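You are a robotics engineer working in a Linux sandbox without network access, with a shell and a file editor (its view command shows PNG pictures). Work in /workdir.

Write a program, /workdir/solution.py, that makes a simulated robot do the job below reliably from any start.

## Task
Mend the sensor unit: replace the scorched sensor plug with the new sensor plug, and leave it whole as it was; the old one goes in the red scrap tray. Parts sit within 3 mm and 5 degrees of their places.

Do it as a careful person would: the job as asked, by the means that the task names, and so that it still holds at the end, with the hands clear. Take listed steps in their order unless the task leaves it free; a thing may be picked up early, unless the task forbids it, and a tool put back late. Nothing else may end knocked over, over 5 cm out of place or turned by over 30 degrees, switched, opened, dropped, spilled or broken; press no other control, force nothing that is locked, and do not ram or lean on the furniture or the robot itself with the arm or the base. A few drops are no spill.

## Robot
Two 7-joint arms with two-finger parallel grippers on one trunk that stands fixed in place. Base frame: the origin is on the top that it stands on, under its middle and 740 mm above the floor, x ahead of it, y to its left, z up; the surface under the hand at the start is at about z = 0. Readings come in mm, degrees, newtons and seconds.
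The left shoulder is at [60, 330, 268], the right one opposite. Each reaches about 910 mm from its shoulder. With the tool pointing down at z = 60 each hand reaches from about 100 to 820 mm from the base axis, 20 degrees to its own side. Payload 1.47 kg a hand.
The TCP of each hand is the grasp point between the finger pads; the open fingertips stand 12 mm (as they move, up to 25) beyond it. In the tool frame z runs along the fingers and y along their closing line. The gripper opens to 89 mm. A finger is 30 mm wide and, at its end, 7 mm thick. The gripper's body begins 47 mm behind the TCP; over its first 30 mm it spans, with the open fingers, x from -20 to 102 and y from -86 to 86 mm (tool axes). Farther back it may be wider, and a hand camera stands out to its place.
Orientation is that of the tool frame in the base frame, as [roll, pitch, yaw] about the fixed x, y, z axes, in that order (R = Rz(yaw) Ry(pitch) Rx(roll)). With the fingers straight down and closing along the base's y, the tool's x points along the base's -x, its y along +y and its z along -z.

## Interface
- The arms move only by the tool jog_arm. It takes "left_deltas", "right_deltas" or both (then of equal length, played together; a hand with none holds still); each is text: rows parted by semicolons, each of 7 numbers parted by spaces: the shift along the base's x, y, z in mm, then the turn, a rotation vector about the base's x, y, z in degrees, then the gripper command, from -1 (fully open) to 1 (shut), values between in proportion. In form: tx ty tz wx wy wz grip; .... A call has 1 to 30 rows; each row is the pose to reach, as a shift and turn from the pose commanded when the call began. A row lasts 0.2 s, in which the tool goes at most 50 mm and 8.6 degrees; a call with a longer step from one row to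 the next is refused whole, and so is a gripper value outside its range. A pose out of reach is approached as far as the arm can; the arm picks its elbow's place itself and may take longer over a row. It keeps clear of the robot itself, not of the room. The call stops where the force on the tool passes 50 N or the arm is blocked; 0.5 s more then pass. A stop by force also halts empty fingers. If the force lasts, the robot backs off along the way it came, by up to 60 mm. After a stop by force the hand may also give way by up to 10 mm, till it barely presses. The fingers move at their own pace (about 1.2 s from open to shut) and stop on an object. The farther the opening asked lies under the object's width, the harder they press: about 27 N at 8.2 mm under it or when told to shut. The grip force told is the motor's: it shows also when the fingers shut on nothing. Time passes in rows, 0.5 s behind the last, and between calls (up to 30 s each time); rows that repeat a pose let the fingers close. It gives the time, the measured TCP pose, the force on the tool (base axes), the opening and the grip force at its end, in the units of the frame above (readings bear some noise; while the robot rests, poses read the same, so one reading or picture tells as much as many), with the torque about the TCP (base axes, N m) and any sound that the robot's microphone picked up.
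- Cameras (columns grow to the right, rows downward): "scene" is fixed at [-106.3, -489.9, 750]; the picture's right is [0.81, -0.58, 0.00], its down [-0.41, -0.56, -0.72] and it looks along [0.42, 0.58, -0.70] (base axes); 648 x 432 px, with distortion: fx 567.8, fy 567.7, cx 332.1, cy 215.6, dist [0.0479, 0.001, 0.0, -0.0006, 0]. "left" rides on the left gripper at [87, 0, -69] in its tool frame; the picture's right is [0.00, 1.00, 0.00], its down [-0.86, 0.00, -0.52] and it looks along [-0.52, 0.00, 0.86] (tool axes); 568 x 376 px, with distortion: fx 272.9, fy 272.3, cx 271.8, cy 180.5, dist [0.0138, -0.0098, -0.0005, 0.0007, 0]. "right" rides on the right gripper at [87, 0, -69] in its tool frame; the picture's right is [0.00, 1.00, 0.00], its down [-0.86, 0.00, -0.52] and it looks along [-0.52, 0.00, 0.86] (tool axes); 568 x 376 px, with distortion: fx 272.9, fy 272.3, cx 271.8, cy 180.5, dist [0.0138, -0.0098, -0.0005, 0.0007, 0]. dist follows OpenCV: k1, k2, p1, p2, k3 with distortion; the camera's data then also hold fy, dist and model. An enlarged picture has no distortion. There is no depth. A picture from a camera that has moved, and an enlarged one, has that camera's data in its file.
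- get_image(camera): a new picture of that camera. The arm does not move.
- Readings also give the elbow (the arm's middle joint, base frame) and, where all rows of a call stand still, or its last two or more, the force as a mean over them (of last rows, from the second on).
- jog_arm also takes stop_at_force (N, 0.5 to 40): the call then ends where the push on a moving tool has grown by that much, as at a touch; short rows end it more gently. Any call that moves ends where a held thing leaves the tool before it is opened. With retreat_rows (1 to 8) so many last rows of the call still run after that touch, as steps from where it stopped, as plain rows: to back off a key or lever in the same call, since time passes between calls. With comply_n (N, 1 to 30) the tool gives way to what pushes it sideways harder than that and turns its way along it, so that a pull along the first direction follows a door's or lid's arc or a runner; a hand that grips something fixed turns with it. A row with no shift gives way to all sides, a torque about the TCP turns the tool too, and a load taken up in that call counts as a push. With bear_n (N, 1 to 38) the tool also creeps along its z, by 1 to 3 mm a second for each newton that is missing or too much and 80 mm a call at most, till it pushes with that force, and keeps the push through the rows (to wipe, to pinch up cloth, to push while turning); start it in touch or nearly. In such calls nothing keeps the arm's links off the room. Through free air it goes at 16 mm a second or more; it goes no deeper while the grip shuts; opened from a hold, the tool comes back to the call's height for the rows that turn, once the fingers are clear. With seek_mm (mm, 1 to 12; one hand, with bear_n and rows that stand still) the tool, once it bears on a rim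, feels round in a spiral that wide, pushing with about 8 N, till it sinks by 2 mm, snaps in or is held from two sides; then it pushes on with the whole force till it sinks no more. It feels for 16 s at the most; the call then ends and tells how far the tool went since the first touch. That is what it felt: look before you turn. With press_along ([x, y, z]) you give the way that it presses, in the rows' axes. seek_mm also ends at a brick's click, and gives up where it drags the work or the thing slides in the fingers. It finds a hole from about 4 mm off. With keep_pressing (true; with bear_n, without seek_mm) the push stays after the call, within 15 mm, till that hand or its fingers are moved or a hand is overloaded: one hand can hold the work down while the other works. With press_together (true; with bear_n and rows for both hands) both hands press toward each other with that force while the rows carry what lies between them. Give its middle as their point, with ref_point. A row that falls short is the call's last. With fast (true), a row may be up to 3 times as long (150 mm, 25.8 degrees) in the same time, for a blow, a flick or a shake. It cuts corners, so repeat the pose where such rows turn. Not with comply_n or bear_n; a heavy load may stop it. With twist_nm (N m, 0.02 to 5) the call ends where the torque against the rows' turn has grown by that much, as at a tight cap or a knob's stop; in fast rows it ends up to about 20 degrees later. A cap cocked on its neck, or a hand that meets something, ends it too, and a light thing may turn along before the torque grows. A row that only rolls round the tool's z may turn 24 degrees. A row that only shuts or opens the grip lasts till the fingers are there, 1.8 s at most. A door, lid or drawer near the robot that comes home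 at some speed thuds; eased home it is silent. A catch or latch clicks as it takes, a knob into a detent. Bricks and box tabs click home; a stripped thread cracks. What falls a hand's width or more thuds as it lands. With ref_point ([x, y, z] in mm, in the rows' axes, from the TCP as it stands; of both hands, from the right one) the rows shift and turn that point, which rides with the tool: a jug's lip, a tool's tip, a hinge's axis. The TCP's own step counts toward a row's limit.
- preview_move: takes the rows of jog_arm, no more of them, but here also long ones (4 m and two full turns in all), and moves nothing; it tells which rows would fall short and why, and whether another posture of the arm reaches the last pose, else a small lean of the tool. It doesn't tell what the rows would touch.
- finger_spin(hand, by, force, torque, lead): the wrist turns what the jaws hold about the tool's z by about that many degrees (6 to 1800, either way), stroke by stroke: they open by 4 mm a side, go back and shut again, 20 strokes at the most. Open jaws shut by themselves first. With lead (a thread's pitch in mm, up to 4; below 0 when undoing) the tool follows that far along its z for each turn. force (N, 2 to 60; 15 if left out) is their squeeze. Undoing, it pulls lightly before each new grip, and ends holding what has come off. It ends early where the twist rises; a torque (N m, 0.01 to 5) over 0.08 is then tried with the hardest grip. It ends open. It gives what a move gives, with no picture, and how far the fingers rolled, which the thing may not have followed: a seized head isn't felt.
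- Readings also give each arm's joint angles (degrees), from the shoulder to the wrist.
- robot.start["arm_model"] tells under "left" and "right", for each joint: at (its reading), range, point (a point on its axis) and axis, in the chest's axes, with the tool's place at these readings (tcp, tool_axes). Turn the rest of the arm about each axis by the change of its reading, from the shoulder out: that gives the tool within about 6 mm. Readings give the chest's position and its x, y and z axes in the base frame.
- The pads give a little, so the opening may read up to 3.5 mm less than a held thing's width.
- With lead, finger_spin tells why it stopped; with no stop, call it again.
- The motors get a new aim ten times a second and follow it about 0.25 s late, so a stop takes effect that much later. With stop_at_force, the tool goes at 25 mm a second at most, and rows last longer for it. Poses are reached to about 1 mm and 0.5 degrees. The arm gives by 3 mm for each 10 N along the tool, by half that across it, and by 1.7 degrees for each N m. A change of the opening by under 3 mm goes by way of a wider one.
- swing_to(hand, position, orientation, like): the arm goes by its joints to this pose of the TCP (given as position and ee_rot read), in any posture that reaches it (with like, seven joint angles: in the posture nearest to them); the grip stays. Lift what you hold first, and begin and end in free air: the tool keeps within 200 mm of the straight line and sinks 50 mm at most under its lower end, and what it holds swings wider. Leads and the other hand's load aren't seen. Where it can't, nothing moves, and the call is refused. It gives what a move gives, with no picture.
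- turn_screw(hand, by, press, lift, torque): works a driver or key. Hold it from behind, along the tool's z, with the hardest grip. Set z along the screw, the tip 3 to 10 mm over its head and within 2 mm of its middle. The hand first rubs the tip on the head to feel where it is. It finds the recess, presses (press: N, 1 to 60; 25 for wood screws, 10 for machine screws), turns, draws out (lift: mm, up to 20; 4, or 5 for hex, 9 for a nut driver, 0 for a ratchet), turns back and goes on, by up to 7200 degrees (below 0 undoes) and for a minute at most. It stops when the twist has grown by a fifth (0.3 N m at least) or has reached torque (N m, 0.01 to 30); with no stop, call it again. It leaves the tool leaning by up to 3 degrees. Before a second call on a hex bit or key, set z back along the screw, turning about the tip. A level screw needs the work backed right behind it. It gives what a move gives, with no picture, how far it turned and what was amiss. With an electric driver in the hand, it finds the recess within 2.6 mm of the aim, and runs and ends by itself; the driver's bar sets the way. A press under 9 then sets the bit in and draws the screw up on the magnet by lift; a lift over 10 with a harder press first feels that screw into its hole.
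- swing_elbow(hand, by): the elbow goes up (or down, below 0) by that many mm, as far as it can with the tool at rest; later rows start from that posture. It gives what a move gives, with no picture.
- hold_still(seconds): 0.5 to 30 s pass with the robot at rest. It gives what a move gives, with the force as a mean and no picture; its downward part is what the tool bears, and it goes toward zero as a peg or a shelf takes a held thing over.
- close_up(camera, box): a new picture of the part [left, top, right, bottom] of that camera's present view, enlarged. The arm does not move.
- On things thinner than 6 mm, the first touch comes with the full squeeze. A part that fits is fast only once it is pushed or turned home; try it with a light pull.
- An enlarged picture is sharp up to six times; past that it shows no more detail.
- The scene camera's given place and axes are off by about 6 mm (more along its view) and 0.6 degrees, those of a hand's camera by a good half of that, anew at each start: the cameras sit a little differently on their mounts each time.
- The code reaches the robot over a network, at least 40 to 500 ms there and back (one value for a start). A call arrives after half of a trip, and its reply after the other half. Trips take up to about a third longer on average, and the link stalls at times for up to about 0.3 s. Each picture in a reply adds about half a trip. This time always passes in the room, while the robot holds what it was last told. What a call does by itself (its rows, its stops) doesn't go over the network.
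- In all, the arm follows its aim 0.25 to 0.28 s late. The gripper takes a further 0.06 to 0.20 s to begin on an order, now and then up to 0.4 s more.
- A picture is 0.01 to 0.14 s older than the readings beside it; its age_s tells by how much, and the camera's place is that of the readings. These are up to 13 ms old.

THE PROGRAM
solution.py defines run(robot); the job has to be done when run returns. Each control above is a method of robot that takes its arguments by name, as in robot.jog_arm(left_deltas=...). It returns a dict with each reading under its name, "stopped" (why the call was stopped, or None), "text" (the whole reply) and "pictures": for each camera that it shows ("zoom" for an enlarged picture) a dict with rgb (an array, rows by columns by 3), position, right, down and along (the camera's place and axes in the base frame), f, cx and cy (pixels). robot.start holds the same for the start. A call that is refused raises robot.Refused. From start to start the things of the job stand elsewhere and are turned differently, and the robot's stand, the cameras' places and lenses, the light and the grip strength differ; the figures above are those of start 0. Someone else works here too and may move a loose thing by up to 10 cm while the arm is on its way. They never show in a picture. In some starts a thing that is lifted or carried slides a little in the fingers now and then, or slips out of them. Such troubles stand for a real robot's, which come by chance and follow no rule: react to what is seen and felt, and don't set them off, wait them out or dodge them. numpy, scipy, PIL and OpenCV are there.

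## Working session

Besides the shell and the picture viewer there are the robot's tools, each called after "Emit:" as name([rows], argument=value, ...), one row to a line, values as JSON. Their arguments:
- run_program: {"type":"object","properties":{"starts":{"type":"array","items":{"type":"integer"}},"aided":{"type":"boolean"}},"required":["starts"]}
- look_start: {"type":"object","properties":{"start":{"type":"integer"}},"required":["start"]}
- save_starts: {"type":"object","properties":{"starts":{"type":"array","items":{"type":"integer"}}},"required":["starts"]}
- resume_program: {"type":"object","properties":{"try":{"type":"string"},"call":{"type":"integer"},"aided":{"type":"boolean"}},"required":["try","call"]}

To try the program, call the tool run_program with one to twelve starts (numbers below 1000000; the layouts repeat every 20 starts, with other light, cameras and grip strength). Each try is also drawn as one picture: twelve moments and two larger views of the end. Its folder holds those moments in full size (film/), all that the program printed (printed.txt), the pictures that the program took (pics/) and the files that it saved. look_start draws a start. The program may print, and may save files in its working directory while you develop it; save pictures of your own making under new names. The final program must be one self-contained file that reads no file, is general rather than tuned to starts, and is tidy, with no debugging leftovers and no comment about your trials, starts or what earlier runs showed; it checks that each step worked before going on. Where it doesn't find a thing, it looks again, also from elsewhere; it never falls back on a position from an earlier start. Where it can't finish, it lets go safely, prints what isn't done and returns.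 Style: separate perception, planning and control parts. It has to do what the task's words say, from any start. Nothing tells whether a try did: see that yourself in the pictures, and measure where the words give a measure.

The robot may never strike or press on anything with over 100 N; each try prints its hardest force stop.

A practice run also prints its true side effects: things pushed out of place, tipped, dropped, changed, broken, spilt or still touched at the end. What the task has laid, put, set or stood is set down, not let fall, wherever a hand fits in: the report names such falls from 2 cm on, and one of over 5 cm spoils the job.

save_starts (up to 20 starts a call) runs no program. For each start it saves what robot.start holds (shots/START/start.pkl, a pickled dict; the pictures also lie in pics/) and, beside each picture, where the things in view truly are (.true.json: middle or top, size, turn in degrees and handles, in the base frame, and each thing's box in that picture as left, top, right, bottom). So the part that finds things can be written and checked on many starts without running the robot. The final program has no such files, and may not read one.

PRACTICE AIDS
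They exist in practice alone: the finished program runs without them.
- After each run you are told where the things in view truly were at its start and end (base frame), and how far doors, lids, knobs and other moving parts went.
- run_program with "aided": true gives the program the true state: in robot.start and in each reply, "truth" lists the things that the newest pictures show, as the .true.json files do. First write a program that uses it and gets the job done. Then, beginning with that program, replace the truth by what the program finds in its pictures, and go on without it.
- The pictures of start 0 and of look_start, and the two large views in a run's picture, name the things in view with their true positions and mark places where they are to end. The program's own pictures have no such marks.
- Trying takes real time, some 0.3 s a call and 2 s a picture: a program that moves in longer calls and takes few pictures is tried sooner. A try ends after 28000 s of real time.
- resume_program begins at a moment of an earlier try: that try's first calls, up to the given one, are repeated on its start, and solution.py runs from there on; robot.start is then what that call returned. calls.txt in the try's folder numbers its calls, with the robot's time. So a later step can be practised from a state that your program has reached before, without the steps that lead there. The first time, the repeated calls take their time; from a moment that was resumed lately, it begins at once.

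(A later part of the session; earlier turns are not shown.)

```bash
cd /workdir && cat src/40_planning.py src/50_control.py
```

```text
# ======================================================================================
# Planning
# ======================================================================================

SHOULDER = np.array([60.0, 330.0])
HUB = (330.0, 60.0)             # a place over which the arm can always pass
HIGHEST_TRAVEL = 420.0
TRAVEL_GAP = 8.0                # kept by the hand on its way, beyond its margins
LOAD_GAP = 15.0                 # kept by a carried part, which may slide down in the fingers
FITTING_HEIGHT = {COVER: 47.0, NEW_PLUG: 32.5, OLD_PLUG: 32.5}      # of the TCP over a part's foot
LOOSE_PARTS = (COVER, NEW_PLUG, OLD_PLUG)


@dataclass(frozen=True, eq=False)
class Grip:
    """A way to hold a part: the tool's pose in the part's frame, the width and the area gripped."""
    part: Part
    tool: np.ndarray
    width: float
    area: float

    def tool_for(self, part_pose):
        return part_pose @ self.tool

    def part_for(self, tool_pose):
        return tool_pose @ invert(self.tool)


@lru_cache(maxsize=None)
def hand_points(opening):
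    """Points on the hand, in the tool frame, and the margin that each keeps from other things."""
    sizes = [(3, 1.0)] * 2 + [(5, 2.0)] * 2 + [(8, 5.0)] * 4 + [(20, 12.0)] * len(HAND_BODY)
    clouds = [np.vstack([box.patches(size)[0], box.corners])
              for box, (size, _) in zip([*fingers(opening), *HAND_BODY], sizes)]
    margins = [np.full(len(cloud), margin) for cloud, (_, margin) in zip(clouds, sizes)]
    return np.vstack(clouds), np.concatenate(margins)


class Scene:
    """Where the things were last seen."""

    def __init__(self):
        self.poses = {}
        self.overviews = []

    def solids(self, without=()):
        for part, pose in self.poses.items():
            if part not in without:
                yield part, invert(pose), part.solids or part.boxes

    def gaps(self, points, without=(), far=60.0):
        """How far each point is from the nearest thing, up to far."""
        gaps = np.full(len(points), far)
        for part, into_part, boxes in self.solids(without):
            local = apply(into_part, points)
            corners = np.vstack([box.corners for box in boxes])
            near = Box(corners.min(axis=0), corners.max(axis=0)).distance(local) < far
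            for box in boxes if near.any() else ():
                gaps[near] = np.minimum(gaps[near], box.distance(local[near]))
        return gaps

    def clearance(self, points, without=()):
        """How far each point is from the table and the things on it."""
        return np.minimum(self.gaps(points, without), points[:, 2])

    def hand_clearance(self, tool, opening, without=()):
        points, margins = hand_points(round(opening))
        return float((self.clearance(apply(tool, points), without) - margins).min())

    def is_clear(self, tools, opening, load):
        """Whether the hand, and the part held by the grip load, can pass through these poses."""
        without = (load.part,) if load else ()
        for tool in tools:
            if self.hand_clearance(tool, opening, without) < TRAVEL_GAP:
                return False
            if load and self.clearance(apply(load.part_for(tool), load.part.surface.points), without).min() < LOAD_GAP:
                return False
        return True

    def height_under(self, pose, part):
        """The height of what lies under a part's body."""
        line = np.array([(*part.centre(pose)[:2], height) for height in range(60)])
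        return float(line[self.gaps(line, (part,)) == 0.0, 2].max(initial=0.0))

    def hides(self, eye, point, without=()):
        return any(box.hides(apply(into_part, eye), apply(into_part, [point]))[0]
                   for _, into_part, boxes in self.solids(without) for box in boxes)

    def is_on_leaflet(self, eye, point):
        return self.hides(eye, point, without=[part for part in self.poses if part is not LEAFLET])

    def is_bare(self, spot, radius):
        """Whether the overviews show nothing but table around the spot."""
        x, y = np.mgrid[-radius:radius + 1:4, -radius:radius + 1:4].reshape(2, -1)
        points = np.column_stack([x + spot[0], y + spot[1], np.zeros(len(x))])[np.hypot(x, y) <= radius]
        bare = np.max([view.sample(view.likeness("table"), view.project(points)) for view in self.overviews], axis=0)
        return (bare > 0.0).mean() > 0.98


def crossing(start, goal, swing, via=()):
    """Poses from start to goal that turn about the vertical by swing and pass over the via points."""
    places = [start[:3, 3], *[np.array([*point, start[2, 3]]) for point in via], goal[:3, 3]]
    marks = np.linspace(0.0, 1.0, len(places))
    unswung = turn(z=-swing) @ goal
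    count = max(math.ceil(abs(swing) / 60.0), 1) * (len(places) - 1)
    return [placed(turn(z=swing * share) @ between(start, unswung, share),
                   [np.interp(share, marks, column) for column in np.transpose(places)])
            for share in np.linspace(0.0, 1.0, count + 1)]


def routes(scene, start, goal, opening, load):
    """Clear ways from start to goal, simplest first: straight, or up, across and down."""
    short = wrap(heading(goal) - heading(start))
    swings = [short, short - math.copysign(360.0, short)] if abs(short) > 20.0 else [short]
    lowest = max(start[2, 3], goal[2, 3])
    heights = [lowest + rise for rise in (0, 12, 25, 40, 55, 75, 100, 140, 200, 280, 360)
               if rise == 0 or lowest + rise <= HIGHEST_TRAVEL]
    for via, swing in itertools.product(((), (HUB,)), swings):
        ends = [(start, goal)] * (not via) + [
            (placed(start, (*start[:2, 3], height)), placed(goal, (*goal[:2, 3], height))) for height in heights]
        for first, last in ends:
            across = crossing(first, last, swing, via)
            if scene.is_clear([first, *subdivide(across, 15.0, 10.0)], opening, load):
                yield [*across, goal]
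                break


def fitting_grips(part):
    """The grips from above on a part's two ends, with which it can be pressed home."""
    width = part.body.high[1] - part.body.low[1]
    return [Grip(part, shift(z=FITTING_HEIGHT[part]) @ turn(z=yaw) @ DOWN, width, math.inf) for yaw in (0, 180)]


def other_grips(part, pose, steepest=50.0):
    """All firm grips on a part as it lies that come from no more than steepest off the vertical."""
    surface, grips = part.surface, []
    closings = [turn(z=yaw) for yaw in (0, 90, 180, 270)] + [turn(x=90), turn(x=-90)]
    for closing, slant in itertools.product(closings, range(0, 360, 15)):
        axes = shift(*part.body.middle) @ closing @ turn(y=slant)
        if slope(-(pose @ axes)[2, 2]) > steepest:
            continue
        x, y, z = apply(invert(axes), surface.points).T
        sideways = surface.normals @ axes[:3, 1]
        nearest = apply(invert(axes), part.body.corners)[:, 2].min()
        for aside, depth in itertools.product(np.arange(-12, 13, 4), np.arange(2, 8) * 0.8 * part.grain):
            covered = (np.abs(x - aside) < FINGER_WIDTH / 2) & (z < nearest + depth)
            if not covered.any():
                continue
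            low, high = y[covered].min(), y[covered].max()
            area = min(surface.areas[covered & (y < low + 0.5) & (sideways < -0.9)].sum(),
                       surface.areas[covered & (y > high - 0.5) & (sideways > 0.9)].sum())
            if area > 7 * part.grain ** 2 and high - low > 8.0:
                tool = axes @ shift(aside, (low + high) / 2, nearest + depth - fingertip(high - low))
                grips.append(Grip(part, tool, high - low, area))
    return grips


def stance_of(pose):
    """How many quarter turns a part's lowest face is from its foot, and how far it leans off that face."""
    up = pose[2, :3]
    axis = int(np.abs(up).argmax())
    return (1 if axis < 2 else 0 if up[2] > 0 else 2), slope(abs(up[axis]))


def settings(grip, upright):
    """Ways to set the gripped part on a level surface, best first, as cost and tool pose.

    In each pose the part's body is over the origin and just touches the surface. With upright,
    the nearer the part ends to standing on its foot, the better.
    """
    points, margins = hand_points(round(grip.width))
    ways = []
    for tilt in range(-60, 61, 15):
        tool = turn(y=tilt) @ DOWN
        pose = grip.part_for(tool)
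        quarters, lean = stance_of(pose)
        if lean < 16.0:
            tool = shift(*-grip.part.centre(pose)[:2], -grip.part.bottom(pose)) @ tool
            if (apply(tool, points)[:, 2] - margins).min() > 0.5:
                ways.append((300.0 * quarters * upright + 0.5 * abs(tilt) + 1.5 * lean, tool))
    return sorted(ways, key=lambda way: way[0])


def grips_to_move(part, pose, upright):
    """Grips with which to carry a part off and set it down, best first."""
    def cost(grip):
        ways = settings(grip, upright)
        if not ways:
            return math.inf
        weak = max(0.0, 1.0 - grip.area / (22 * part.grain ** 2))
        off_centre = abs(grip.part.centre(invert(grip.tool))[0])
        return ways[0][0] + 0.7 * slope(-grip.tool_for(pose)[2, 2]) + 60.0 * weak + 0.3 * off_centre

    costs = {grip: cost(grip) for grip in other_grips(part, pose)}
    return sorted((grip for grip in costs if costs[grip] < math.inf), key=costs.get)


@dataclass(frozen=True, eq=False)
class Approach:
    """How the open hand comes to a grip: from start along its axis to goal."""
    grip: Grip
    opening: float
    start: np.ndarray
    goal: np.ndarray


def approaches(scene, grips):
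    """For each of the grips that there is room for, the approach to it."""
    for grip in grips:
        part = grip.part
        goal = grip.tool_for(scene.poses[part])
        if slope(-goal[2, 2]) > 50.0 or scene.hand_clearance(goal, grip.width, (part,)) < 0.0:
            continue
        for gap in (20.0, 12.0, 7.0):
            opening = min(grip.width + gap, FULL_OPENING)
            back = fingertip(opening) - apply(invert(grip.tool), part.corners)[:, 2].min() + 12.0
            start = goal @ shift(z=-back)
            if all(scene.hand_clearance(tool, opening, (part,)) >= 0.0 for tool in subdivide([start, goal], 8.0, 90.0)):
                yield Approach(grip, opening, start, goal)
                break


def headings_from(first, step=45.0):
    """Headings all round, the nearest to first ones first."""
    return [first + offset for offset in sorted(np.arange(-180.0 + step, 181.0, step), key=abs)]


def free_spots(scene, part, near):
    """Places on the bare table where a part can stand and be picked up again, best first."""
    radius = part.size / 2 + 15.0
    spots = np.array(list(itertools.product(range(160, 541, 20), range(-340, 521, 20), [5.0])))
    from_shoulder = np.linalg.norm(spots[:, :2] - SHOULDER, axis=1)
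    spots = spots[(from_shoulder > 240) & (from_shoulder < 640) & (np.linalg.norm(spots, axis=1) > 190)]
    spots = spots[scene.gaps(spots, (part,), far=200.0) > radius + 20.0]
    costs = np.linalg.norm(spots[:, :2] - near[:2], axis=1)
    for other in LOOSE_PARTS:
        if other is not part and other in scene.poses:
            costs += 3.0 * np.maximum(150.0 - np.linalg.norm(spots[:, :2] - scene.poses[other][:2, 3], axis=1), 0.0)
    offered = []
    for spot in spots[np.argsort(costs)]:
        if all(np.linalg.norm(spot - earlier) > 50.0 for earlier in offered) and scene.is_bare(spot, radius):
            offered.append(spot)
            yield np.array([*spot[:2], 0.0])


def set_down_poses(scene, grip, spots, first_heading, upright):
    """Tool poses, best first, in which the gripped part rests at one of the spots with room for the hand."""
    for spot, (_, tool) in ((spot, way) for spot in spots for way in settings(grip, upright)[:1]):
        for yaw in headings_from(first_heading):
            pose = shift(*spot) @ turn(z=yaw) @ tool
            opening = min(grip.width + 16.0, FULL_OPENING)
            if scene.hand_clearance(pose, opening, (grip.part,)) >= 0.0:
                yield pose


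def close_viewpoints(point, first_heading):
    """Tool poses that give the camera a slanted, and so glare-free, close view of the point."""
    for height, yaw, aside in itertools.product((115.0, 180.0), headings_from(first_heading), (-55.0, 55.0)):
        yield shift(*point) @ turn(z=yaw) @ shift(0.0, aside, height) @ DOWN


def wide_viewpoints(point):
    """Tool poses from which the camera sees the table around the point, from different sides."""
    for yaw, aside in ((0, 130), (0, -130), (90, 0), (170, 0), (45, 0), (0, 0)):
        yield shift(*point[:2], 270.0) @ turn(z=yaw) @ shift(y=aside) @ DOWN
    yield from SURVEY_POSES + SPARE_SURVEY_POSES


SURVEY_POSES = [shift(330, y, 400) @ turn(y=22) @ DOWN for y in (260, 30, -200)]
SPARE_SURVEY_POSES = [shift(x, y, z) @ turn(z=yaw) @ turn(y=tilt) @ DOWN for x, y, z, yaw, tilt in (
    (300, -60, 350, 0, 0), (450, 130, 400, 0, 15), (380, 430, 380, 0, 15), (330, 100, 380, 90, 15),
    (380, -330, 400, 0, 22))]


def calibration_viewpoints(cover):
    """Groups of tool poses round the seated cover; one pose of each group is needed."""
    centre = cover[:3, 3]
    yield [shift(*centre) @ shift(30, aside, 170) @ DOWN for aside in (50, -50)]
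    for yaws in ((90, 70, 110), (170, 150, 190), (0, 20, -15)):
        yield [shift(*centre) @ turn(z=yaw) @ shift(z=height) @ DOWN for height in (102, 140) for yaw in yaws]


# ======================================================================================
# Control
# ======================================================================================

class Setback(Exception):
    """A step went wrong in a way that another look and another try may mend."""


class Slip(Setback):
    """The held part has left the fingers."""


class Arm:
    """One arm: moves it through poses, and keeps track of its readings and of the pose it was told."""

    ROWS_PER_CALL = 27
    POSE_NOISE = 0.5        # variance (mm2) of where the arm ends a move

    def __init__(self, robot, side):
        self.robot, self.side = robot, side
        self.held_width = None
        self.latched = False        # whether the last thing heard of a catch was that it took
        self._read(robot.start)
        self.aim, self._doubt = self.pose, self.POSE_NOISE
        self.grip = self._command_for(self.opening)

    @staticmethod
    def _command_for(opening):
        return float(np.clip(1.0 - 2.0 * opening / FULL_OPENING, -1.0, 1.0))

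    def _read(self, reply):
        self.pose = shift(*reply[self.side + "_position"])
        self.pose[:3, :3] = Rotation.from_euler("xyz", reply[self.side + "_ee_rot"], degrees=True).as_matrix()
        self.opening = reply[self.side + "_grip_width"]
        self.stopped = reply.get("stopped")
        self._hear(reply)

    def _hear(self, reply):
        for line in reply.get("text", "").splitlines():
            if line.startswith("heard") and ("snap" in line or "pop" in line):
                self.latched = line.rfind("snap") > line.rfind("pop")

    def _rows(self, poses):
        rows, last = [], np.zeros(3)
        for pose in poses:
            rotation = rotation_between(self.aim, pose)
            other_way = rotation * (1.0 - 360.0 / max(np.linalg.norm(rotation), 1e-9))
            last = min((rotation, other_way), key=lambda vector: np.linalg.norm(vector - last))
            rows.append(" ".join(f"{value:.3f}" for value in (*(pose - self.aim)[:3, 3], *last, self.grip)))
        return {self.side + "_deltas": "; ".join(rows)}

    def _jog(self, poses, **options):
        start = self.aim
        try:
            self._read(self.robot.jog_arm(**self._rows(poses), **options))
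        except self.robot.Refused as refusal:
            raise Setback(f"a move was refused: {refusal}") from refusal
        self.aim = poses[-1]
        if self.stopped and "row's line" in self.stopped:
            line = (poses[-1] - start)[:3, 3]
            share = (self.pose - start)[:3, 3] @ line / max(line @ line, 1e-9)
            self.aim = between(start, poses[-1], float(np.clip(share, 0.0, 1.0)))
        elif self.stopped or "bear_n" in options:
            self.aim, self._doubt = self.pose, self.POSE_NOISE
        self._check_load()

    def _check_load(self):
        if self.held_width is not None and abs(self.opening - self.held_width) > 4.0:
            self.held_width = None
            raise Slip("the part slipped in the fingers")

    def reaches(self, poses):
        """Whether the arm can go through the poses from where it is."""
        try:
            reply = self.robot.preview_move(**self._rows(subdivide([self.aim, *poses], 2000.0, 90.0)))
        except self.robot.Refused:
            return False
        return "every row is in reach" in reply["text"]

    def follow(self, poses):
        """Go through the poses in free air, and come to rest at the last."""
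        length, angle = (20.0, 6.0) if self.held_width else (32.0, 8.0)
        steps = subdivide([self.aim, *poses], length, angle)
        for first in range(0, len(steps), self.ROWS_PER_CALL):
            rows = steps[first:first + self.ROWS_PER_CALL]
            self._jog(rows + [rows[-1]] * 2)
            if self.stopped:
                raise Setback(f"the arm was stopped: {self.stopped}")
        self.settle()
        if distance_between(self.pose, self.aim) > 5.0 or angle_between(self.pose, self.aim) > 2.0:
            self.aim, self._doubt = self.pose, self.POSE_NOISE
            raise Setback("the arm fell short of its aim")
        gain = self._doubt / (self._doubt + self.POSE_NOISE)
        self.aim = placed(self.aim, self.aim[:3, 3] + gain * (self.pose - self.aim)[:3, 3])
        self._doubt *= 1.0 - gain

    def settle(self):
        """Wait till the arm is at rest."""
        for _ in range(6):
            before = self.pose
            self._read(self.robot.hold_still(seconds=0.5))
            self._check_load()
            if distance_between(before, self.pose) < 0.3:
                return

    def feel(self, goal, force, step):
        """Go straight toward the goal, step mm a row, till the push grows by force. True if it did."""
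        steps = subdivide([self.aim, goal], step, 2.0)
        for first in range(0, len(steps), self.ROWS_PER_CALL):
            self._jog(steps[first:first + self.ROWS_PER_CALL], stop_at_force=force)
            if self.stopped:
                return True
        return False

    def press_down(self, force, seek):
        """Bear down with that force, feeling round within seek mm for the way in."""
        self._jog([self.aim] * 3, bear_n=force, seek_mm=seek, press_along=[0, 0, -1])

    def open(self, opening):
        self.held_width = None
        if abs(self._command_for(opening) - self.grip) > 0.01:
            self.grip = self._command_for(opening)
            self._jog([self.aim] * 2)

    def shut_on(self, width):
        """Shut the fingers. True if they then hold something of that width."""
        self.grip = 1.0
        self._jog([self.aim] * 2)
        self.held_width = self.opening if abs(self.opening - width + 0.75) < 2.75 else None
        return self.held_width is not None


class Eye:
    """The camera on an arm."""

    def __init__(self, arm):
        self.arm = arm
        self.camera = Camera(arm.robot.start["pictures"][arm.side], arm.pose)
        self._whole = self._view(arm.robot.start, arm.side)

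    def _view(self, reply, name):
        return View(reply["pictures"][name], self.camera, self.arm.pose, self.arm.opening)

    def wide(self):
        return self._view(self.arm.robot.get_image(camera=self.arm.side), self.arm.side)

    def close(self, point, radius):
        """An enlarged view that takes in radius mm above and below the point."""
        size = self._whole.size
        local = apply(invert(self.arm.pose @ self.camera.mount), point)
        half = size * min(radius * self._whole.focal[1] / max(local[2], 1.0) / size[1], 0.5)
        pixel = np.clip(self._whole.project(local, np.eye(4)), half, size - half)
        box = [int(value) for value in (*(pixel - half), *(pixel + half))]
        return self._view(self.arm.robot.close_up(camera=self.arm.side, box=box), "zoom")
```

```bash
cd /workdir && cat src/60_task.py dev/wrap.py dev/lib.py dev/show.py
```

```text
# ======================================================================================
# The task
# ======================================================================================

class Unfinished(Exception):
    """The job cannot be taken further."""


class Worker:
    """Finds, picks up, carries and sets down parts with the left hand."""

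    def __init__(self, robot):
        self.arm = Arm(robot, "left")
        self.eye = Eye(self.arm)
        self.scene = Scene()
        self.load = None        # the grip in which a part is held

    # ---- moving

    def route_to(self, goal, onward=()):
        """A clear route to the goal that the arm can follow, and go on from through onward; or None."""
        without = (self.load.part,) if self.load else ()
        if self.scene.hand_clearance(goal, self.arm.opening, without) < 0.0:
            return None
        for route in routes(self.scene, self.arm.aim, goal, self.arm.opening, self.load):
            if self.arm.reaches([*route, *onward]):
                return route
        return None

    def go_to(self, goal, onward=()):
        """Go to the goal if there is a way. True if there was."""
        route = self.route_to(goal, onward)
        if route is not None:
            self.arm.follow(route)
        return route is not None

    def rise(self, height):
        self.arm.follow([shift(z=height) @ self.arm.aim])

    # ---- looking

    def sightings(self, part, view, height=0.0):
        """Where the view shows the part's colour, other than in the leaflet's drawings."""
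        spots = sightings(part, view, height + part.body.middle[2])
        return [spot for spot in spots if not self.scene.is_on_leaflet(view.pose[:3, 3], spot)]

    def standing(self, part, views, height=0.0):
        """The rough pose of a part that stands upright, from the view that shows it best; or None."""
        pose, share = max((locate_standing(part, view, self.sightings(part, view, height)) for view in views),
                          key=lambda found: found[1])
        return pose if share > LEAST_SHARE else None

    def close_views(self, part, point, first_heading):
        """Enlarged views of the point from two sides, or fewer if the camera cannot get there."""
        def direction(tool):
            line = (tool @ self.eye.camera.mount)[:3, 3] - point
            return line / np.linalg.norm(line)

        views = []
        for tool in close_viewpoints(point, first_heading):
            if views and slope(direction(tool) @ direction(views[0].tool)) < 22.0:
                continue
            if self.scene.hides(point + 200.0 * direction(tool), point + 25.0 * direction(tool), (part,)):
                continue
            if self.go_to(tool):
                views.append(self.eye.close(point, part.size / 2 + 30.0))
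                if len(views) == 2:
                    break
        return views

    def likely_spots(self, part):
        """Where to look for a part: where it was last, then wherever wide views show its colour."""
        last = part.centre(self.scene.poses[part])
        yield last
        for tool in wide_viewpoints(last):
            if self.go_to(tool):
                spots = sorted(self.sightings(part, self.eye.wide()), key=lambda spot: np.linalg.norm(spot - last))
                yield from [spot for spot in spots[:3] if np.linalg.norm(spot - last) < 300.0]

    def find(self, part):
        """Measure where a loose part now is."""
        tried = []
        for spot in self.likely_spots(part):
            earlier = sum(np.linalg.norm(spot - other) < 30.0 for other in tried)
            if earlier >= 4:
                continue
            tried.append(spot)
            first_heading = (heading(self.arm.aim), 60.0, 150.0, 0.0)[earlier]
            views = self.close_views(part, spot, first_heading)
            pose = locate(part, views, spot) if len(views) == 2 else None
            if pose is not None and part.bottom(pose) > -3.0:
                self.scene.poses[part] = pose
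                return pose
        raise Unfinished(f"the {part.name} is nowhere to be seen")

    def find_tray(self):
        """Measure where the tray now is; returns how far that is from where it was."""
        last = self.scene.poses[TRAY]
        for tool in itertools.chain([None], wide_viewpoints(last[:3, 3])):
            if tool is None or self.go_to(tool):
                pose = self.standing(TRAY, [self.eye.wide()])
                if pose is not None:
                    self.scene.poses[TRAY] = pose
                    return distance_between(last, pose)
        raise Unfinished("the scrap tray is nowhere to be seen")

    # ---- handling

    def pick(self, grips, tries=12):
        """Pick the part up with the first of the grips that can be reached. False if none can."""
        for approach in itertools.islice(approaches(self.scene, grips), tries):
            route = self.route_to(approach.start, [approach.goal])
            if route is not None:
                break
        else:
            return False
        grip, part = approach.grip, approach.grip.part
        pose = self.scene.poses[part]
        self.arm.open(approach.opening)
        self.arm.follow(route)
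        if not is_still_at(part, self.eye.close(part.centre(pose), part.size / 2 + 15.0), pose):
            raise Setback(f"the {part.name} is no longer where it was")
        if self.arm.feel(approach.goal, force=6.0, step=3.0):
            raise Setback(f"the fingers met something on their way to the {part.name}")
        if not self.arm.shut_on(grip.width):
            raise Setback(f"the fingers did not close on the {part.name}")
        self.load = grip
        self.arm.latched = False
        if self.arm.feel(shift(z=12.0) @ self.arm.aim, force=25.0, step=2.0):
            self.release()
            raise Setback(f"the {part.name} does not come free")
        return True

    def pick_fitting(self, part):
        """Pick the part up so that it can be pressed home, if it stands and there is room for that."""
        def awkwardness(grip):
            tool = grip.tool_for(self.scene.poses[part])
            return abs(wrap(heading(tool) - 40.0))

        return self.pick(sorted(fitting_grips(part), key=awkwardness))

    def pick_anyhow(self, part, upright):
        pose = self.scene.poses[part]
        if not (slope(pose[2, 2]) < 30.0 and self.pick_fitting(part)) and not self.pick(grips_to_move(part, pose, upright)):
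            raise Setback(f"there is no way to grip the {part.name}")

    def release(self):
        """Open the fingers and draw them back from the part."""
        grip, self.load = self.load, None
        self.scene.poses[grip.part] = grip.part_for(self.arm.pose)
        self.arm.open(min(grip.width + 16.0, FULL_OPENING))
        back = fingertip(self.arm.opening) - apply(invert(grip.tool), grip.part.corners)[:, 2].min() + 12.0
        self.arm.follow([self.arm.aim @ shift(z=-back)])

    def hover(self, spots, upright, height):
        """Carry the load to that height over the first spot that suits; returns the pose to set it down in."""
        for tool in itertools.islice(set_down_poses(self.scene, self.load, spots, heading(self.arm.aim), upright), 40):
            if self.go_to(shift(z=height) @ tool, [tool]):
                return tool
        raise Setback(f"there is no place to set the {self.load.part.name} down")

    def set_down(self, tool):
        """Lower the load till it touches, and let it go if that is at the height expected."""
        touched = (self.arm.feel(shift(z=20.0) @ tool, force=3.5, step=4.0)
                   or self.arm.feel(shift(z=-10.0) @ tool, force=3.5, step=1.5))
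        if not touched or self.arm.pose[2, 3] > tool[2, 3] + 19.0:
            raise Setback(f"the {self.load.part.name} did not touch down where it should")
        self.release()

    def put_on_table(self):
        """Set the load down on a free spot, as nearly upright as its grip allows."""
        part = self.load.part
        self.set_down(self.hover(free_spots(self.scene, part, self.arm.pose[:3, 3]), True, 28.0))

    def recover(self):
        """After a setback: end with an empty hand, clear of everything."""
        if self.load is not None and self.arm.opening > 3.0:
            self.arm.held_width = self.arm.opening
            try:
                self.arm.feel(shift(z=15.0) @ self.arm.aim, force=25.0, step=3.0)
                self.put_on_table()
                return
            except Setback:
                self.arm.held_width = None
                if self.load is not None and self.arm.opening > 3.0:
                    self.arm.feel(placed(self.arm.aim, (*self.arm.aim[:2, 3], 20.0)), force=3.5, step=2.0)
        if self.load is not None:
            part, pose = self.load.part, self.load.part_for(self.arm.pose)
            self.scene.poses[part] = shift(*part.centre(pose)[:2], self.scene.height_under(pose, part))
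            self.load = None
        self.arm.open(min(max(self.arm.opening + 16.0, 40.0), FULL_OPENING))
        self.rise(max(150.0 - self.arm.aim[2, 3], 20.0))


class Repair(Worker):
    """The job, step by step."""

    ATTEMPTS = 7

    def __init__(self, robot):
        super().__init__(robot)
        self.idle_arm = Arm(robot, "right")
        self.seats = {}
        self.to_do = ["take the cover off", "put the scorched plug in the scrap tray",
                      "fit the new plug", "put the cover back"]

    def do(self):
        self.clear_the_hands()
        self.survey()
        self.measure_unit()
        self.bring(COVER, self.is_aside, self.put_aside)
        self.measure_socket()
        self.bring(OLD_PLUG, self.is_scrapped, self.scrap)
        for part in (NEW_PLUG, COVER):
            self.find(part)
            self.bring(part, self.is_seated, self.fit)
        self.withdraw()

    def bring(self, part, is_done, deliver):
        """Deliver a part, just measured, again and again till a fresh look shows that the step is done."""
        for _ in range(self.ATTEMPTS):
            try:
                deliver(part)
            except Setback as setback:
                print(f"Trying again: {setback}.")
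                self.recover()
            self.find(part)
            if is_done(part):
                print(f"Done: {self.to_do.pop(0)}.")
                return
        raise Unfinished(f"the {part.name} did not get to its place")

    # ---- getting ready

    def clear_the_hands(self):
        """Lift both hands over all that stands on the table, and take the right one out of the way."""
        for arm in (self.arm, self.idle_arm):
            arm.follow([placed(arm.aim, (*arm.aim[:2, 3], 370.0))])
        self.idle_arm.follow([placed(self.idle_arm.aim, (250.0, -600.0, 380.0))])

    def survey(self):
        """Find the things from above, looking from more places while any is missing."""
        wanted = {COVER: COVER_SEAT_HEIGHT, TRAY: 0.0, NEW_PLUG: 0.0}
        views = self.scene.overviews
        self.arm.open(4.0)
        for tools in [SURVEY_POSES] + [[tool] for tool in SPARE_SURVEY_POSES]:
            fresh = [self.eye.wide() for tool in tools if self.go_to(tool)]
            if not fresh:
                continue
            if not views:
                self.eye.camera.balance(fresh)
                self.note(LEAFLET, locate_leaflet(fresh))
            views += fresh
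            for part in [part for part in wanted if part not in self.scene.poses]:
                self.note(part, self.standing(part, fresh, wanted[part]))
            missing = [part.name for part in wanted if part not in self.scene.poses]
            if not missing:
                return
        raise Unfinished("not found: " + ", ".join(part.name for part in wanted if part not in self.scene.poses))

    def note(self, part, pose):
        if pose is not None:
            self.scene.poses[part] = pose

    def measure_unit(self):
        """Measure the closed unit from all round, which also calibrates the camera."""
        guess = self.scene.poses[COVER]
        self.scene.poses[UNIT] = guess @ shift(z=-COVER_SEAT_HEIGHT)
        self.arm.open(FULL_OPENING)
        for order in (1, -1):
            views = [self.eye.close(COVER.centre(guess), 58.0) for group in calibration_viewpoints(guess)
                     if any(self.go_to(tool) for tool in group[::order])]
            seat = calibrate(self.eye.camera, views, guess) if len(views) >= 3 else None
            if seat is not None:
                self.seats[COVER] = self.scene.poses[COVER] = seat
                self.scene.poses[UNIT] = seat @ shift(z=-COVER_SEAT_HEIGHT)
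                self.scene.poses[OLD_PLUG] = self.scene.poses[UNIT] @ shift(z=PLUG_SEAT_HEIGHT)
                return
        raise Unfinished("the unit could not be measured")

    def measure_socket(self):
        """The new plug is to sit as the old one does."""
        seat = self.scene.poses[UNIT] @ shift(z=PLUG_SEAT_HEIGHT)
        old = self.find(OLD_PLUG)
        is_turned = distance_between(old, seat) < 4.0 and angle_between(old, seat) > 160.0
        self.seats[NEW_PLUG] = seat @ turn(z=180.0 * is_turned)

    # ---- the steps and their checks

    def put_aside(self, part):
        self.pick_anyhow(part, upright=True)
        self.put_on_table()

    def is_aside(self, part):
        pose = self.scene.poses[part]
        return part.bottom(pose) < 4.0 and self.scene.gaps(apply(pose, part.surface.points), (part, OLD_PLUG)).min() > 20.0

    def scrap(self, part):
        self.pick_anyhow(part, upright=False)
        for _ in range(4):
            tool = self.hover([apply(self.scene.poses[TRAY], (0.0, 0.0, TRAY_FLOOR))], False, 65.0)
            above = self.arm.aim
            if self.find_tray() < 10.0 and distance_between(above, self.arm.aim) < 1.0:
                self.set_down(tool)
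                return
        raise Setback("the scrap tray does not stay in its place")

    def is_scrapped(self, part):
        self.find_tray()
        return TRAY_ROOM.distance(apply(invert(self.scene.poses[TRAY]), part.centre(self.scene.poses[part]))) == 0.0

    def fit(self, part):
        """Press the part home; or, if it cannot be gripped for that as it lies, stand it where it can."""
        if not (slope(self.scene.poses[part][2, 2]) < 30.0 and self.pick_fitting(part)):
            if not self.pick(grips_to_move(part, self.scene.poses[part], True)):
                raise Setback(f"there is no way to grip the {part.name}")
            self.put_on_table()
            return
        seat = self.seats[part]
        clear, entry = (65.0, 14.0) if part is COVER else (22.0, 9.0)
        if not self.go_to(self.load.tool_for(seat @ shift(z=clear)), [self.load.tool_for(seat)]):
            raise Setback(f"there is no way to bring the {part.name} to its seat")
        for _ in range(3):
            self.measure_load()
            self.arm.follow([self.load.tool_for(seat @ shift(z=clear))])
            if not self.arm.feel(self.load.tool_for(seat @ shift(z=entry)), force=5.0, step=4.0):
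                self.arm.feel(self.load.tool_for(seat @ shift(z=-4.0)), force=6.0, step=1.0)
                if not self.arm.latched:
                    self.arm.press_down(force=15.0, seek=3.0)
            if self.arm.latched:
                self.release()
                return
            self.arm.feel(shift(z=12.0) @ self.arm.aim, force=25.0, step=2.0)
            self.arm.follow([self.load.tool_for(seat @ shift(z=clear))])
        raise Setback(f"the {part.name} did not click home")

    def measure_load(self):
        """See how the part really sits between the fingers."""
        grip, part = self.load, self.load.part
        expected = grip.part_for(self.arm.pose)
        middle = apply(expected, part.corners.mean(axis=0))
        pose = locate_held(part, self.eye.close(middle, part.size / 2 + 8.0), expected)
        if pose is None or angle_between(pose, expected) > 12.0:
            raise Setback(f"the {part.name} does not sit well in the fingers")
        self.load = Grip(part, invert(pose) @ self.arm.pose, grip.width, grip.area)

    def is_seated(self, part):
        pose, seat = self.scene.poses[part], self.seats[part]
        off = np.linalg.norm(part.centre(pose) - part.centre(seat))
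        return self.arm.latched and off < 2.0 and angle_between(pose, seat) < 5.0

    def withdraw(self):
        self.rise(max(260.0 - self.arm.aim[2, 3], 20.0))


def run(robot):
    repair = Repair(robot)
    try:
        repair.do()
    except (Unfinished, Setback) as trouble:
        print(f"Stopped: {trouble}. Not done: {'; '.join(repair.to_do) or 'draw the hand clear'}.")
        try:
            repair.recover()
        except Setback as setback:
            print(f"The hand could not be drawn clear: {setback}.")


# ---------------- development wrapper (not part of the final program)
import pickle as _pickle, time as _time, builtins as _b, traceback as _tb
_S = {'truth': None, 't': 0.0, 'n': 0, 'calls': 0, 'pv': 0}
_NAMES = {COVER: 'unit cover', NEW_PLUG: 'new sensor plug', OLD_PLUG: 'scorched sensor plug', TRAY: 'red scrap tray'}
def _log(*a):
    with open('log.txt', 'a') as f: f.write('%6.1f #%d ' % (_S['t'], _S['calls']) + ' '.join(map(str, a)) + '\n')
def print(*a): _log('>>', *a)
def _true(part):
    T = _S['truth']
    if not T: return None
    for t in T if isinstance(T, list) else T['things']:
        if t['name'] == _NAMES.get(part) and 'centre' in t: return t
def _desc(part, pose):
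    if pose is None: return 'None'
    mid = {COVER: (0, 0, 26), TRAY: (0, 0, 15)}.get(part, (-1, 0, 19))
    c = apply(pose, mid); t = _true(part)
    s = '%s hd %.1f lean %.1f' % (np.round(c, 1), heading(pose), slope(pose[2, 2]))
    if t: s += ' | err %s yaw %.0f tilt %s' % (np.round(c - t['centre'], 1), wrap(heading(pose) - t['yaw'] - 90), t['tilt'])
    return s
def _dump(tag, **kw):
    _S['n'] += 1
    for v in kw.get('views', []): v._likeness = {}
    out = {k: v for k, v in kw.items() if k != 'views'}
    out['views'] = [dict(rgb=v.rgb.round().clip(0, 255).astype(np.uint8), f=v.focal[0], fy=v.focal[1], cx=v.centre[0], cy=v.centre[1], tool=v.tool, opening=v.opening, mount=v.camera.mount, told=v.camera.told_mount, cast=v.camera.cast) for v in kw.get('views', [])]
    out['truth'] = _S['truth']
    _pickle.dump(out, open('%02d_%s.pkl' % (_S['n'], tag), 'wb'))
    return _S['n']
class _Proxy:
    def __init__(s, r): s._r = r; s.start = r.start; s.Refused = r.Refused
    def __getattr__(s, n):
        f = getattr(s._r, n)
        def call(**kw):
            rep = f(**kw); _S['calls'] += 1
            if rep.get('truth'): _S['truth'] = rep['truth']
            if 't' in rep: _S['t'] = rep['t']
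            if n == 'preview_move':
                _S['pv'] += 1
                if 'every row is in reach' not in rep['text']: _log('   preview:', rep['text'][:110].replace('\n', ' '))
            else:
                extra = [l[:90] for l in rep['text'].split('\n') if l.startswith(('heard', 'stopped', 'the left'))]
                if extra: _log('  ', n, {k: v for k, v in kw.items() if 'deltas' not in k and k != 'press_along'}, rep.get('left_position'), 'w', rep.get('left_grip_width'), 'F', rep.get('left_force'), extra)
            return rep
        return call
def _spy(name, show):
    f = globals()[name]
    def g(*a, **k):
        t0 = _time.time(); r = f(*a, **k); show(r, _time.time() - t0, *a); return r
    globals()[name] = g
_spy('locate', lambda r, dt, part, views, point: _log('locate', part.name[:8], _desc(part, r), [round(share_of(part, [v], r), 2) for v in views] if r is not None else np.round(point), '%.1fs' % dt, _dump('locate', part=part.name, views=views, point=point, pose=r)))
_spy('locate_held', lambda r, dt, part, view, exp: _log('held', part.name[:8], _desc(part, r), r is not None and (round(share_of(part, [view], r), 2), np.round((invert(exp) @ r)[:3, 3], 1), round(angle_between(exp, r), 1)), _dump('held', part=part.name, views=[view], expected=exp, pose=r)))
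_spy('is_still_at', lambda r, dt, part, view, pose: _log('still', r, round(share_of(part, [view], pose), 2), _dump('still', part=part.name, views=[view], pose=pose)))
_spy('calibrate', lambda r, dt, cam, views, guess: _log('calib', _desc(COVER, r), np.round((invert(cam.told_mount) @ cam.mount)[:3, 3], 1), len(views), '%.1fs' % dt, _dump('calib', views=views, guess=guess, pose=r)))
_spy('locate_leaflet', lambda r, dt, views: _log('leaflet', r is not None and np.round([*r[:2, 3], heading(r)]), '%.1fs' % dt, _dump('survey', views=views, pose=r)))
_standing = Worker.standing
def _st(self, part, views, height=0.0):
    r = _standing(self, part, views, height)
    _log('standing', part.name[:8], _desc(part, r), r is not None and [round(share_of(part, [v], r), 2) for v in views], len(views) == 1 and _dump('standing', part=part.name, views=views, pose=r)); return r
Worker.standing = _st
_shut = Arm.shut_on
def _sh(self, width):
    r = _shut(self, width); _log('shut', width, self.opening, np.round(self.pose[:3, 3], 1), 'hd %.0f tilt %.0f' % (heading(self.pose), slope(-self.pose[2, 2]))); return r
Arm.shut_on = _sh
_run = run
def run(robot):
    t0 = _time.time()
    try: _run(_Proxy(robot))
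    except Exception: _log(_tb.format_exc()); raise
    _log('END real %.0fs previews %d' % (_time.time() - t0, _S['pv']))
import pickle, sys, time, glob, os
for f in sorted(glob.glob('/workdir/src/*.py')): exec(compile(open(f).read(), f, 'exec'))
np.set_printoptions(precision=2, suppress=True, linewidth=200)
def load(p): return pickle.load(open('/workdir/runs/' + p + '.pkl', 'rb'))
def tool_of(p):
    t = shift(*p['tcp']); t[:3, :3] = Rotation.from_euler('xyz', p['rpy'], degrees=True).as_matrix(); return t
def view_of(p, cam): return View(p, cam, tool_of(p), p['w'])
def tr(truth, name):
    for t in truth if isinstance(truth, list) else truth['things']:
        if t['name'] == name and 'centre' in t: return t
def wire(v, part, pose, gain=1.3, im=None):
    if im is None: im = np.clip(v.rgb * gain, 0, 255).astype(np.uint8)[..., ::-1].copy()
    if pose is None: return im
    for b in part.boxes + part.marks:
        c = v.project(apply(pose, b.corners))
        for i in range(8):
            for k in (1, 2, 4):
                if not i & k: cv2.line(im, tuple(np.round(c[i] * 8).astype(int)), tuple(np.round(c[i | k] * 8).astype(int)), (0, 255, 255), 1, cv2.LINE_AA, 3)
    return im
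def like(v, *cols):
    ch = [((v.likeness(c) + 1) * 127).astype(np.uint8) for c in cols]
    return np.dstack((ch * 3)[:3])
def sheet(ims, cols, name='a', scale=1):
    ims = [cv2.resize(i, None, fx=scale, fy=scale, interpolation=cv2.INTER_AREA) for i in ims]
    h = max(i.shape[0] for i in ims); w = max(i.shape[1] for i in ims)
    W = np.zeros((h * ((len(ims) + cols - 1) // cols), w * cols, 3), np.uint8)
    for j, i in enumerate(ims): W[(j // cols) * h:(j // cols) * h + i.shape[0], (j % cols) * w:(j % cols) * w + i.shape[1]] = i
    cv2.imwrite('/workdir/tmp/%s.png' % name, W)
def xyh(p): return None if p is None else np.round([*p[:3, 3], heading(p)], 1)
PARTS={p.name:p for p in (COVER,NEW_PLUG,OLD_PLUG,TRAY)}
def dump(run, n):
    d = pickle.load(open(glob.glob('/workdir/runs/%s/%02d_*.pkl' % (run, n))[0], 'rb')); vs = []
    for p in d['views']:
        cam = Camera.__new__(Camera); cam.mount, cam.told_mount, cam.cast = p['mount'], p['told'], p['cast']
        vs.append(View(p, cam, p['tool'], p['opening']))
    d['views'] = vs; d['part'] = PARTS.get(d.get('part'), COVER); return d
exec(open('/workdir/dev/lib.py').read())
ims=[]
for a in sys.argv[1:]:
    run,ns=a.split(':')
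    for n in ns.split(','):
        d=dump(run,int(n)); part=d['part']; pose=d.get('pose'); pose=d.get('expected') if pose is None else pose
        for v in d['views'][:2]:
            ims.append(wire(v,part,pose,1.6)); ims.append(like(v,part.body.colour,'white' if part is COVER else 'ribbon','black'))
sheet(ims,4,scale=0.75)
```

```bash
cd /workdir && ls runs runs/011_start0 && cut -c1-200 runs/011_start0/log.txt | head -90
```

```text
runs:
002_start1
003_start0
004_start8
005_start8
006_start8
007_start2
008_start0
008_start1
008_start11
008_start13
008_start16
008_start17
008_start3
008_start6
008_start7
008_start9
009_start9
010_start10
010_start12
010_start14
010_start15
010_start18
010_start19
010_start22
010_start23
010_start27
010_start28
010_start4
010_start5
011_start0
012_start0

runs/011_start0:
01_survey.pkl
02_calib.pkl
03_still.pkl
04_locate.pkl
05_locate.pkl
06_still.pkl
07_locate.pkl
08_standing.pkl
09_standing.pkl
10_still.pkl
11_standing.pkl
12_locate.pkl
13_standing.pkl
14_locate.pkl
15_still.pkl
16_locate.pkl
17_still.pkl
18_locate.pkl
19_still.pkl
20_locate.pkl
21_still.pkl
22_held.pkl
23_locate.pkl
24_still.pkl
25_held.pkl
26_locate.pkl
27_still.pkl
28_held.pkl
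29_locate.pkl
30_still.pkl
31_held.pkl
32_locate.pkl
calls.txt
film
film.png
log.txt
pics
printed.txt
solution.py
  19.0 #16    preview: left hand would fall short: row 1 (row 1: the arm is stretched; short by 49.0 mm and 0.0 degrees; no clear pos
  19.0 #17    preview: left hand would fall short: row 2, 3 (row 2: the arm is stretched; short by 48.0 mm and 0.0 degrees; no clear 
  19.0 #17 leaflet [355. -70.  -6.] 2.5s 1
  19.0 #17 standing cover [205.6 -42.8  58. ] hd 0.2 lean 0.0 | err [ 0.6 -2.8  0. ] yaw 0 tilt 0 [0.96, 0.36] False
  19.0 #17 standing scrap tr [ 214.6 -244.1   15. ] hd 1.1 lean 0.0 [0.11, 0.89] False
  19.0 #17 standing new sens [349.8 171.4  19. ] hd 33.6 lean 0.0 | err [-0.2 -1.6  0. ] yaw -1 tilt 0 [0.12, 0.51] False
  46.5 #35 calib [205. -40.  58.] hd 0.0 lean 0.0 | err [0. 0. 0.] yaw 0 tilt 0 [ 1.  -0.7 -1.2] 4 1.8s 2
  52.1 #40 still True 0.97 3
  56.8 #42 shut 60 60.1 [205.2 -40.   78.6] hd 0 tilt 0
  58.6 #43    jog_arm {'stop_at_force': 25.0} [205.3, -39.9, 90.9] w 60.1 F [0.2, -0.2, -0.8] ['heard: pop']
  69.2 #48    jog_arm {'stop_at_force': 3.5} [220.4, 139.9, 46.4] w 60.1 F [0.0, 0.2, 0.9] ['stopped in row 16 (left hand): the force on the tool changed by as much as was asked; the ']
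  78.9 #59 locate cover [219.8 139.9  26.1] hd 0.1 lean 0.2 | err [-0.2 -0.1  0.1] yaw 0 tilt 0 [0.96, 0.91] 1.7s 4
  78.9 #59 >> Done: take the cover off.
  88.9 #68 locate scorched [203.2 -40.   56.9] hd -0.3 lean 5.8 | err [-0.8  0.  -2.1] yaw -0 tilt 0 [0.63, 0.73] 1.3s 5
  97.9 #73 still False 0.47 6
  97.9 #73 >> Trying again: the scorched sensor plug is no longer where it was.
 107.5 #84 locate scorched [204.1 -40.1  59. ] hd 0.4 lean 0.7 | err [ 0.1 -0.1  0. ] yaw 0 tilt 0 [0.54, 0.65] 1.4s 7
 107.5 #85 standing scrap tr None False 8
 113.6 #89 standing scrap tr [ 217.2 -244.6   15. ] hd -180.0 lean 0.0 | err [ 2.2 -4.6  0. ] yaw -180 tilt 0 [0.96] 9
 119.5 #95 still True 0.52 10
 124.8 #97 shut 24 23.8 [205.2 -39.8  72.5] hd 0 tilt 1
 126.5 #98    jog_arm {'stop_at_force': 25.0} [205.4, -40.2, 83.7] w 23.8 F [-0.4, 0.4, -0.5] ['heard: pop']
 131.1 #102 standing scrap tr [ 221.4 -237.8   15. ] hd -0.4 lean 0.0 | err [6.4 2.2 0. ] yaw -0 tilt 0 [0.87] 11
 138.2 #104    jog_arm {'stop_at_force': 3.5} [218.1, -244.8, 36.8] w 23.8 F [-0.3, 0.0, 0.2] ['stopped in row 16 (left hand): the force on the tool changed by as much as was asked; the ']
 142.0 #108    preview: left hand would fall short: row 1 (row 1: the arm would meet the other arm; short by 41.0 mm and 0.0 degrees; 
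 142.0 #109    preview: left hand would fall short: row 3 (row 3: the arm would meet the other arm; short by 18.0 mm and 0.0 degrees; 
 148.3 #117 locate scorched [ 216.9 -245.3   22.3] hd 0.7 lean 0.4 | err [-0.1 -0.3 -0.7] yaw 1 tilt 0 [0.62, 0.54] 1.3s 12
 148.3 #118 standing scrap tr [ 211.4 -238.1   15. ] hd 0.0 lean 0.0 | err [-3.6  1.9  0. ] yaw 0 tilt 0 [0.88] 13
 148.3 #118 >> Done: put the scorched plug in the scrap tray.
 160.1 #126 locate new sens [349.9 173.   19.8] hd 34.6 lean 0.1 | err [-0.1 -0.   0.8] yaw -0 tilt 0 [0.6, 0.58] 1.2s 14
 166.8 #131 still True 0.54 15
 172.2 #133 shut 12.000000000000004 3.6 [352.  173.5  38.8] hd -56 tilt 0
 172.2 #133 >> Trying again: the fingers did not close on the new sensor plug.
 182.6 #144 locate new sens [350.1 174.1  19.8] hd 34.2 lean 0.3 | err [0.1 0.1 0.8] yaw 0 tilt 0 [0.54, 0.66] 1.4s 16
 189.5 #149 still True 0.66 17
 194.9 #151 shut 12.000000000000004 3.6 [351.6 174.3  39.1] hd -56 tilt 0
 194.9 #151 >> Trying again: the fingers did not close on the new sensor plug.
 206.3 #163 locate new sens [350.4 173.9  19.4] hd 34.4 lean 0.4 | err [-0.6 -0.1  0.4] yaw 0 tilt 0 [0.53, 0.66] 1.3s 18
 213.3 #168 still True 0.6 19
 218.3 #170 shut 12.000000000000004 11.9 [351.9 174.5  36.2] hd -55 tilt 0
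 227.7 #176    jog_arm {'stop_at_force': 3.5} [360.9, 219.8, 36.0] w 11.9 F [0.4, 0.6, 0.3] ['stopped in row 16 (left hand): the force on the tool changed by as much as was asked; the ']
 237.2 #187 locate new sens [359.4 219.7  19.4] hd 34.4 lean 0.2 | err [-0.6  0.7  0.4] yaw -1 tilt 0 [0.53, 0.67] 1.3s 20
 244.4 #192 still True 0.54 21
 249.7 #194 shut 24 23.9 [360.8 220.4  33.1] hd 35 tilt 0
 257.4 #199 held new sens None False 22
 257.4 #199 >> Trying again: the new sensor plug does not sit well in the fingers.
 267.9 #205    jog_arm {'stop_at_force': 3.5} [300.3, 59.7, 33.1] w 23.9 F [-0.1, 0.4, 0.1] ['stopped in row 15 (left hand): the force on the tool changed by as much as was asked; the ']
 277.5 #216 locate new sens [298.9  59.5  19.4] hd -0.1 lean 0.3 | err [-0.1 -0.5  0.4] yaw -0 tilt 0 [0.57, 0.59] 1.3s 23
 282.6 #221 still True 0.56 24
 287.9 #223 shut 24 24.3 [300.1  59.8  33.5] hd 0 tilt 0
 293.8 #228 held new sens None False 25
 293.8 #228 >> Trying again: the new sensor plug does not sit well in the fingers.
 304.5 #234    jog_arm {'stop_at_force': 3.5} [300.0, 59.8, 33.4] w 24.3 F [-1.3, -0.3, -0.1] ['stopped in row 15 (left hand): the force on the tool changed by as much as was asked; the ']
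 314.0 #245 locate new sens [299.1  59.8  19. ] hd 0.2 lean 0.5 | err [ 0.1 -0.2  0. ] yaw 0 tilt 0 [0.58, 0.58] 1.4s 26
 319.2 #250 still True 0.53 27
 324.4 #252 shut 24 23.8 [300.3  59.7  32.4] hd 0 tilt 1
 330.3 #257 held new sens None False 28
 330.3 #257 >> Trying again: the new sensor plug does not sit well in the fingers.
 340.9 #263    jog_arm {'stop_at_force': 3.5} [300.2, 59.6, 32.4] w 23.8 F [-0.1, 0.0, 0.0] ['stopped in row 15 (left hand): the force on the tool changed by as much as was asked; the ']
 350.4 #274 locate new sens [298.8  59.1  19.4] hd -0.3 lean 0.4 | err [-0.2  0.1  0.4] yaw -0 tilt 0 [0.57, 0.57] 1.2s 29
 355.6 #279 still True 0.59 30
 360.8 #281 shut 24 24.3 [300.4  59.1  32.9] hd -0 tilt 0
 366.8 #286 held new sens None False 31
 366.8 #286 >> Trying again: the new sensor plug does not sit well in the fingers.
 377.4 #292    jog_arm {'stop_at_force': 3.5} [300.0, 60.1, 32.7] w 24.3 F [-0.8, -0.6, 0.8] ['stopped in row 15 (left hand): the force on the tool changed by as much as was asked; the ']
 386.9 #303 locate new sens [298.3  59.6  19.4] hd -0.5 lean 0.4 | err [ 0.3 -0.4  0.4] yaw -1 tilt 0 [0.56, 0.6] 1.2s 32
 386.9 #303 >> Stopped: the new sensor plug did not get to its place. Not done: fit the new plug; put the cover back.
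 391.8 #306 END real 353s previews 56
```

```bash
cd /workdir && python dev/show.py 011_start0:5,14,22,25
```

```text
(no output)
```

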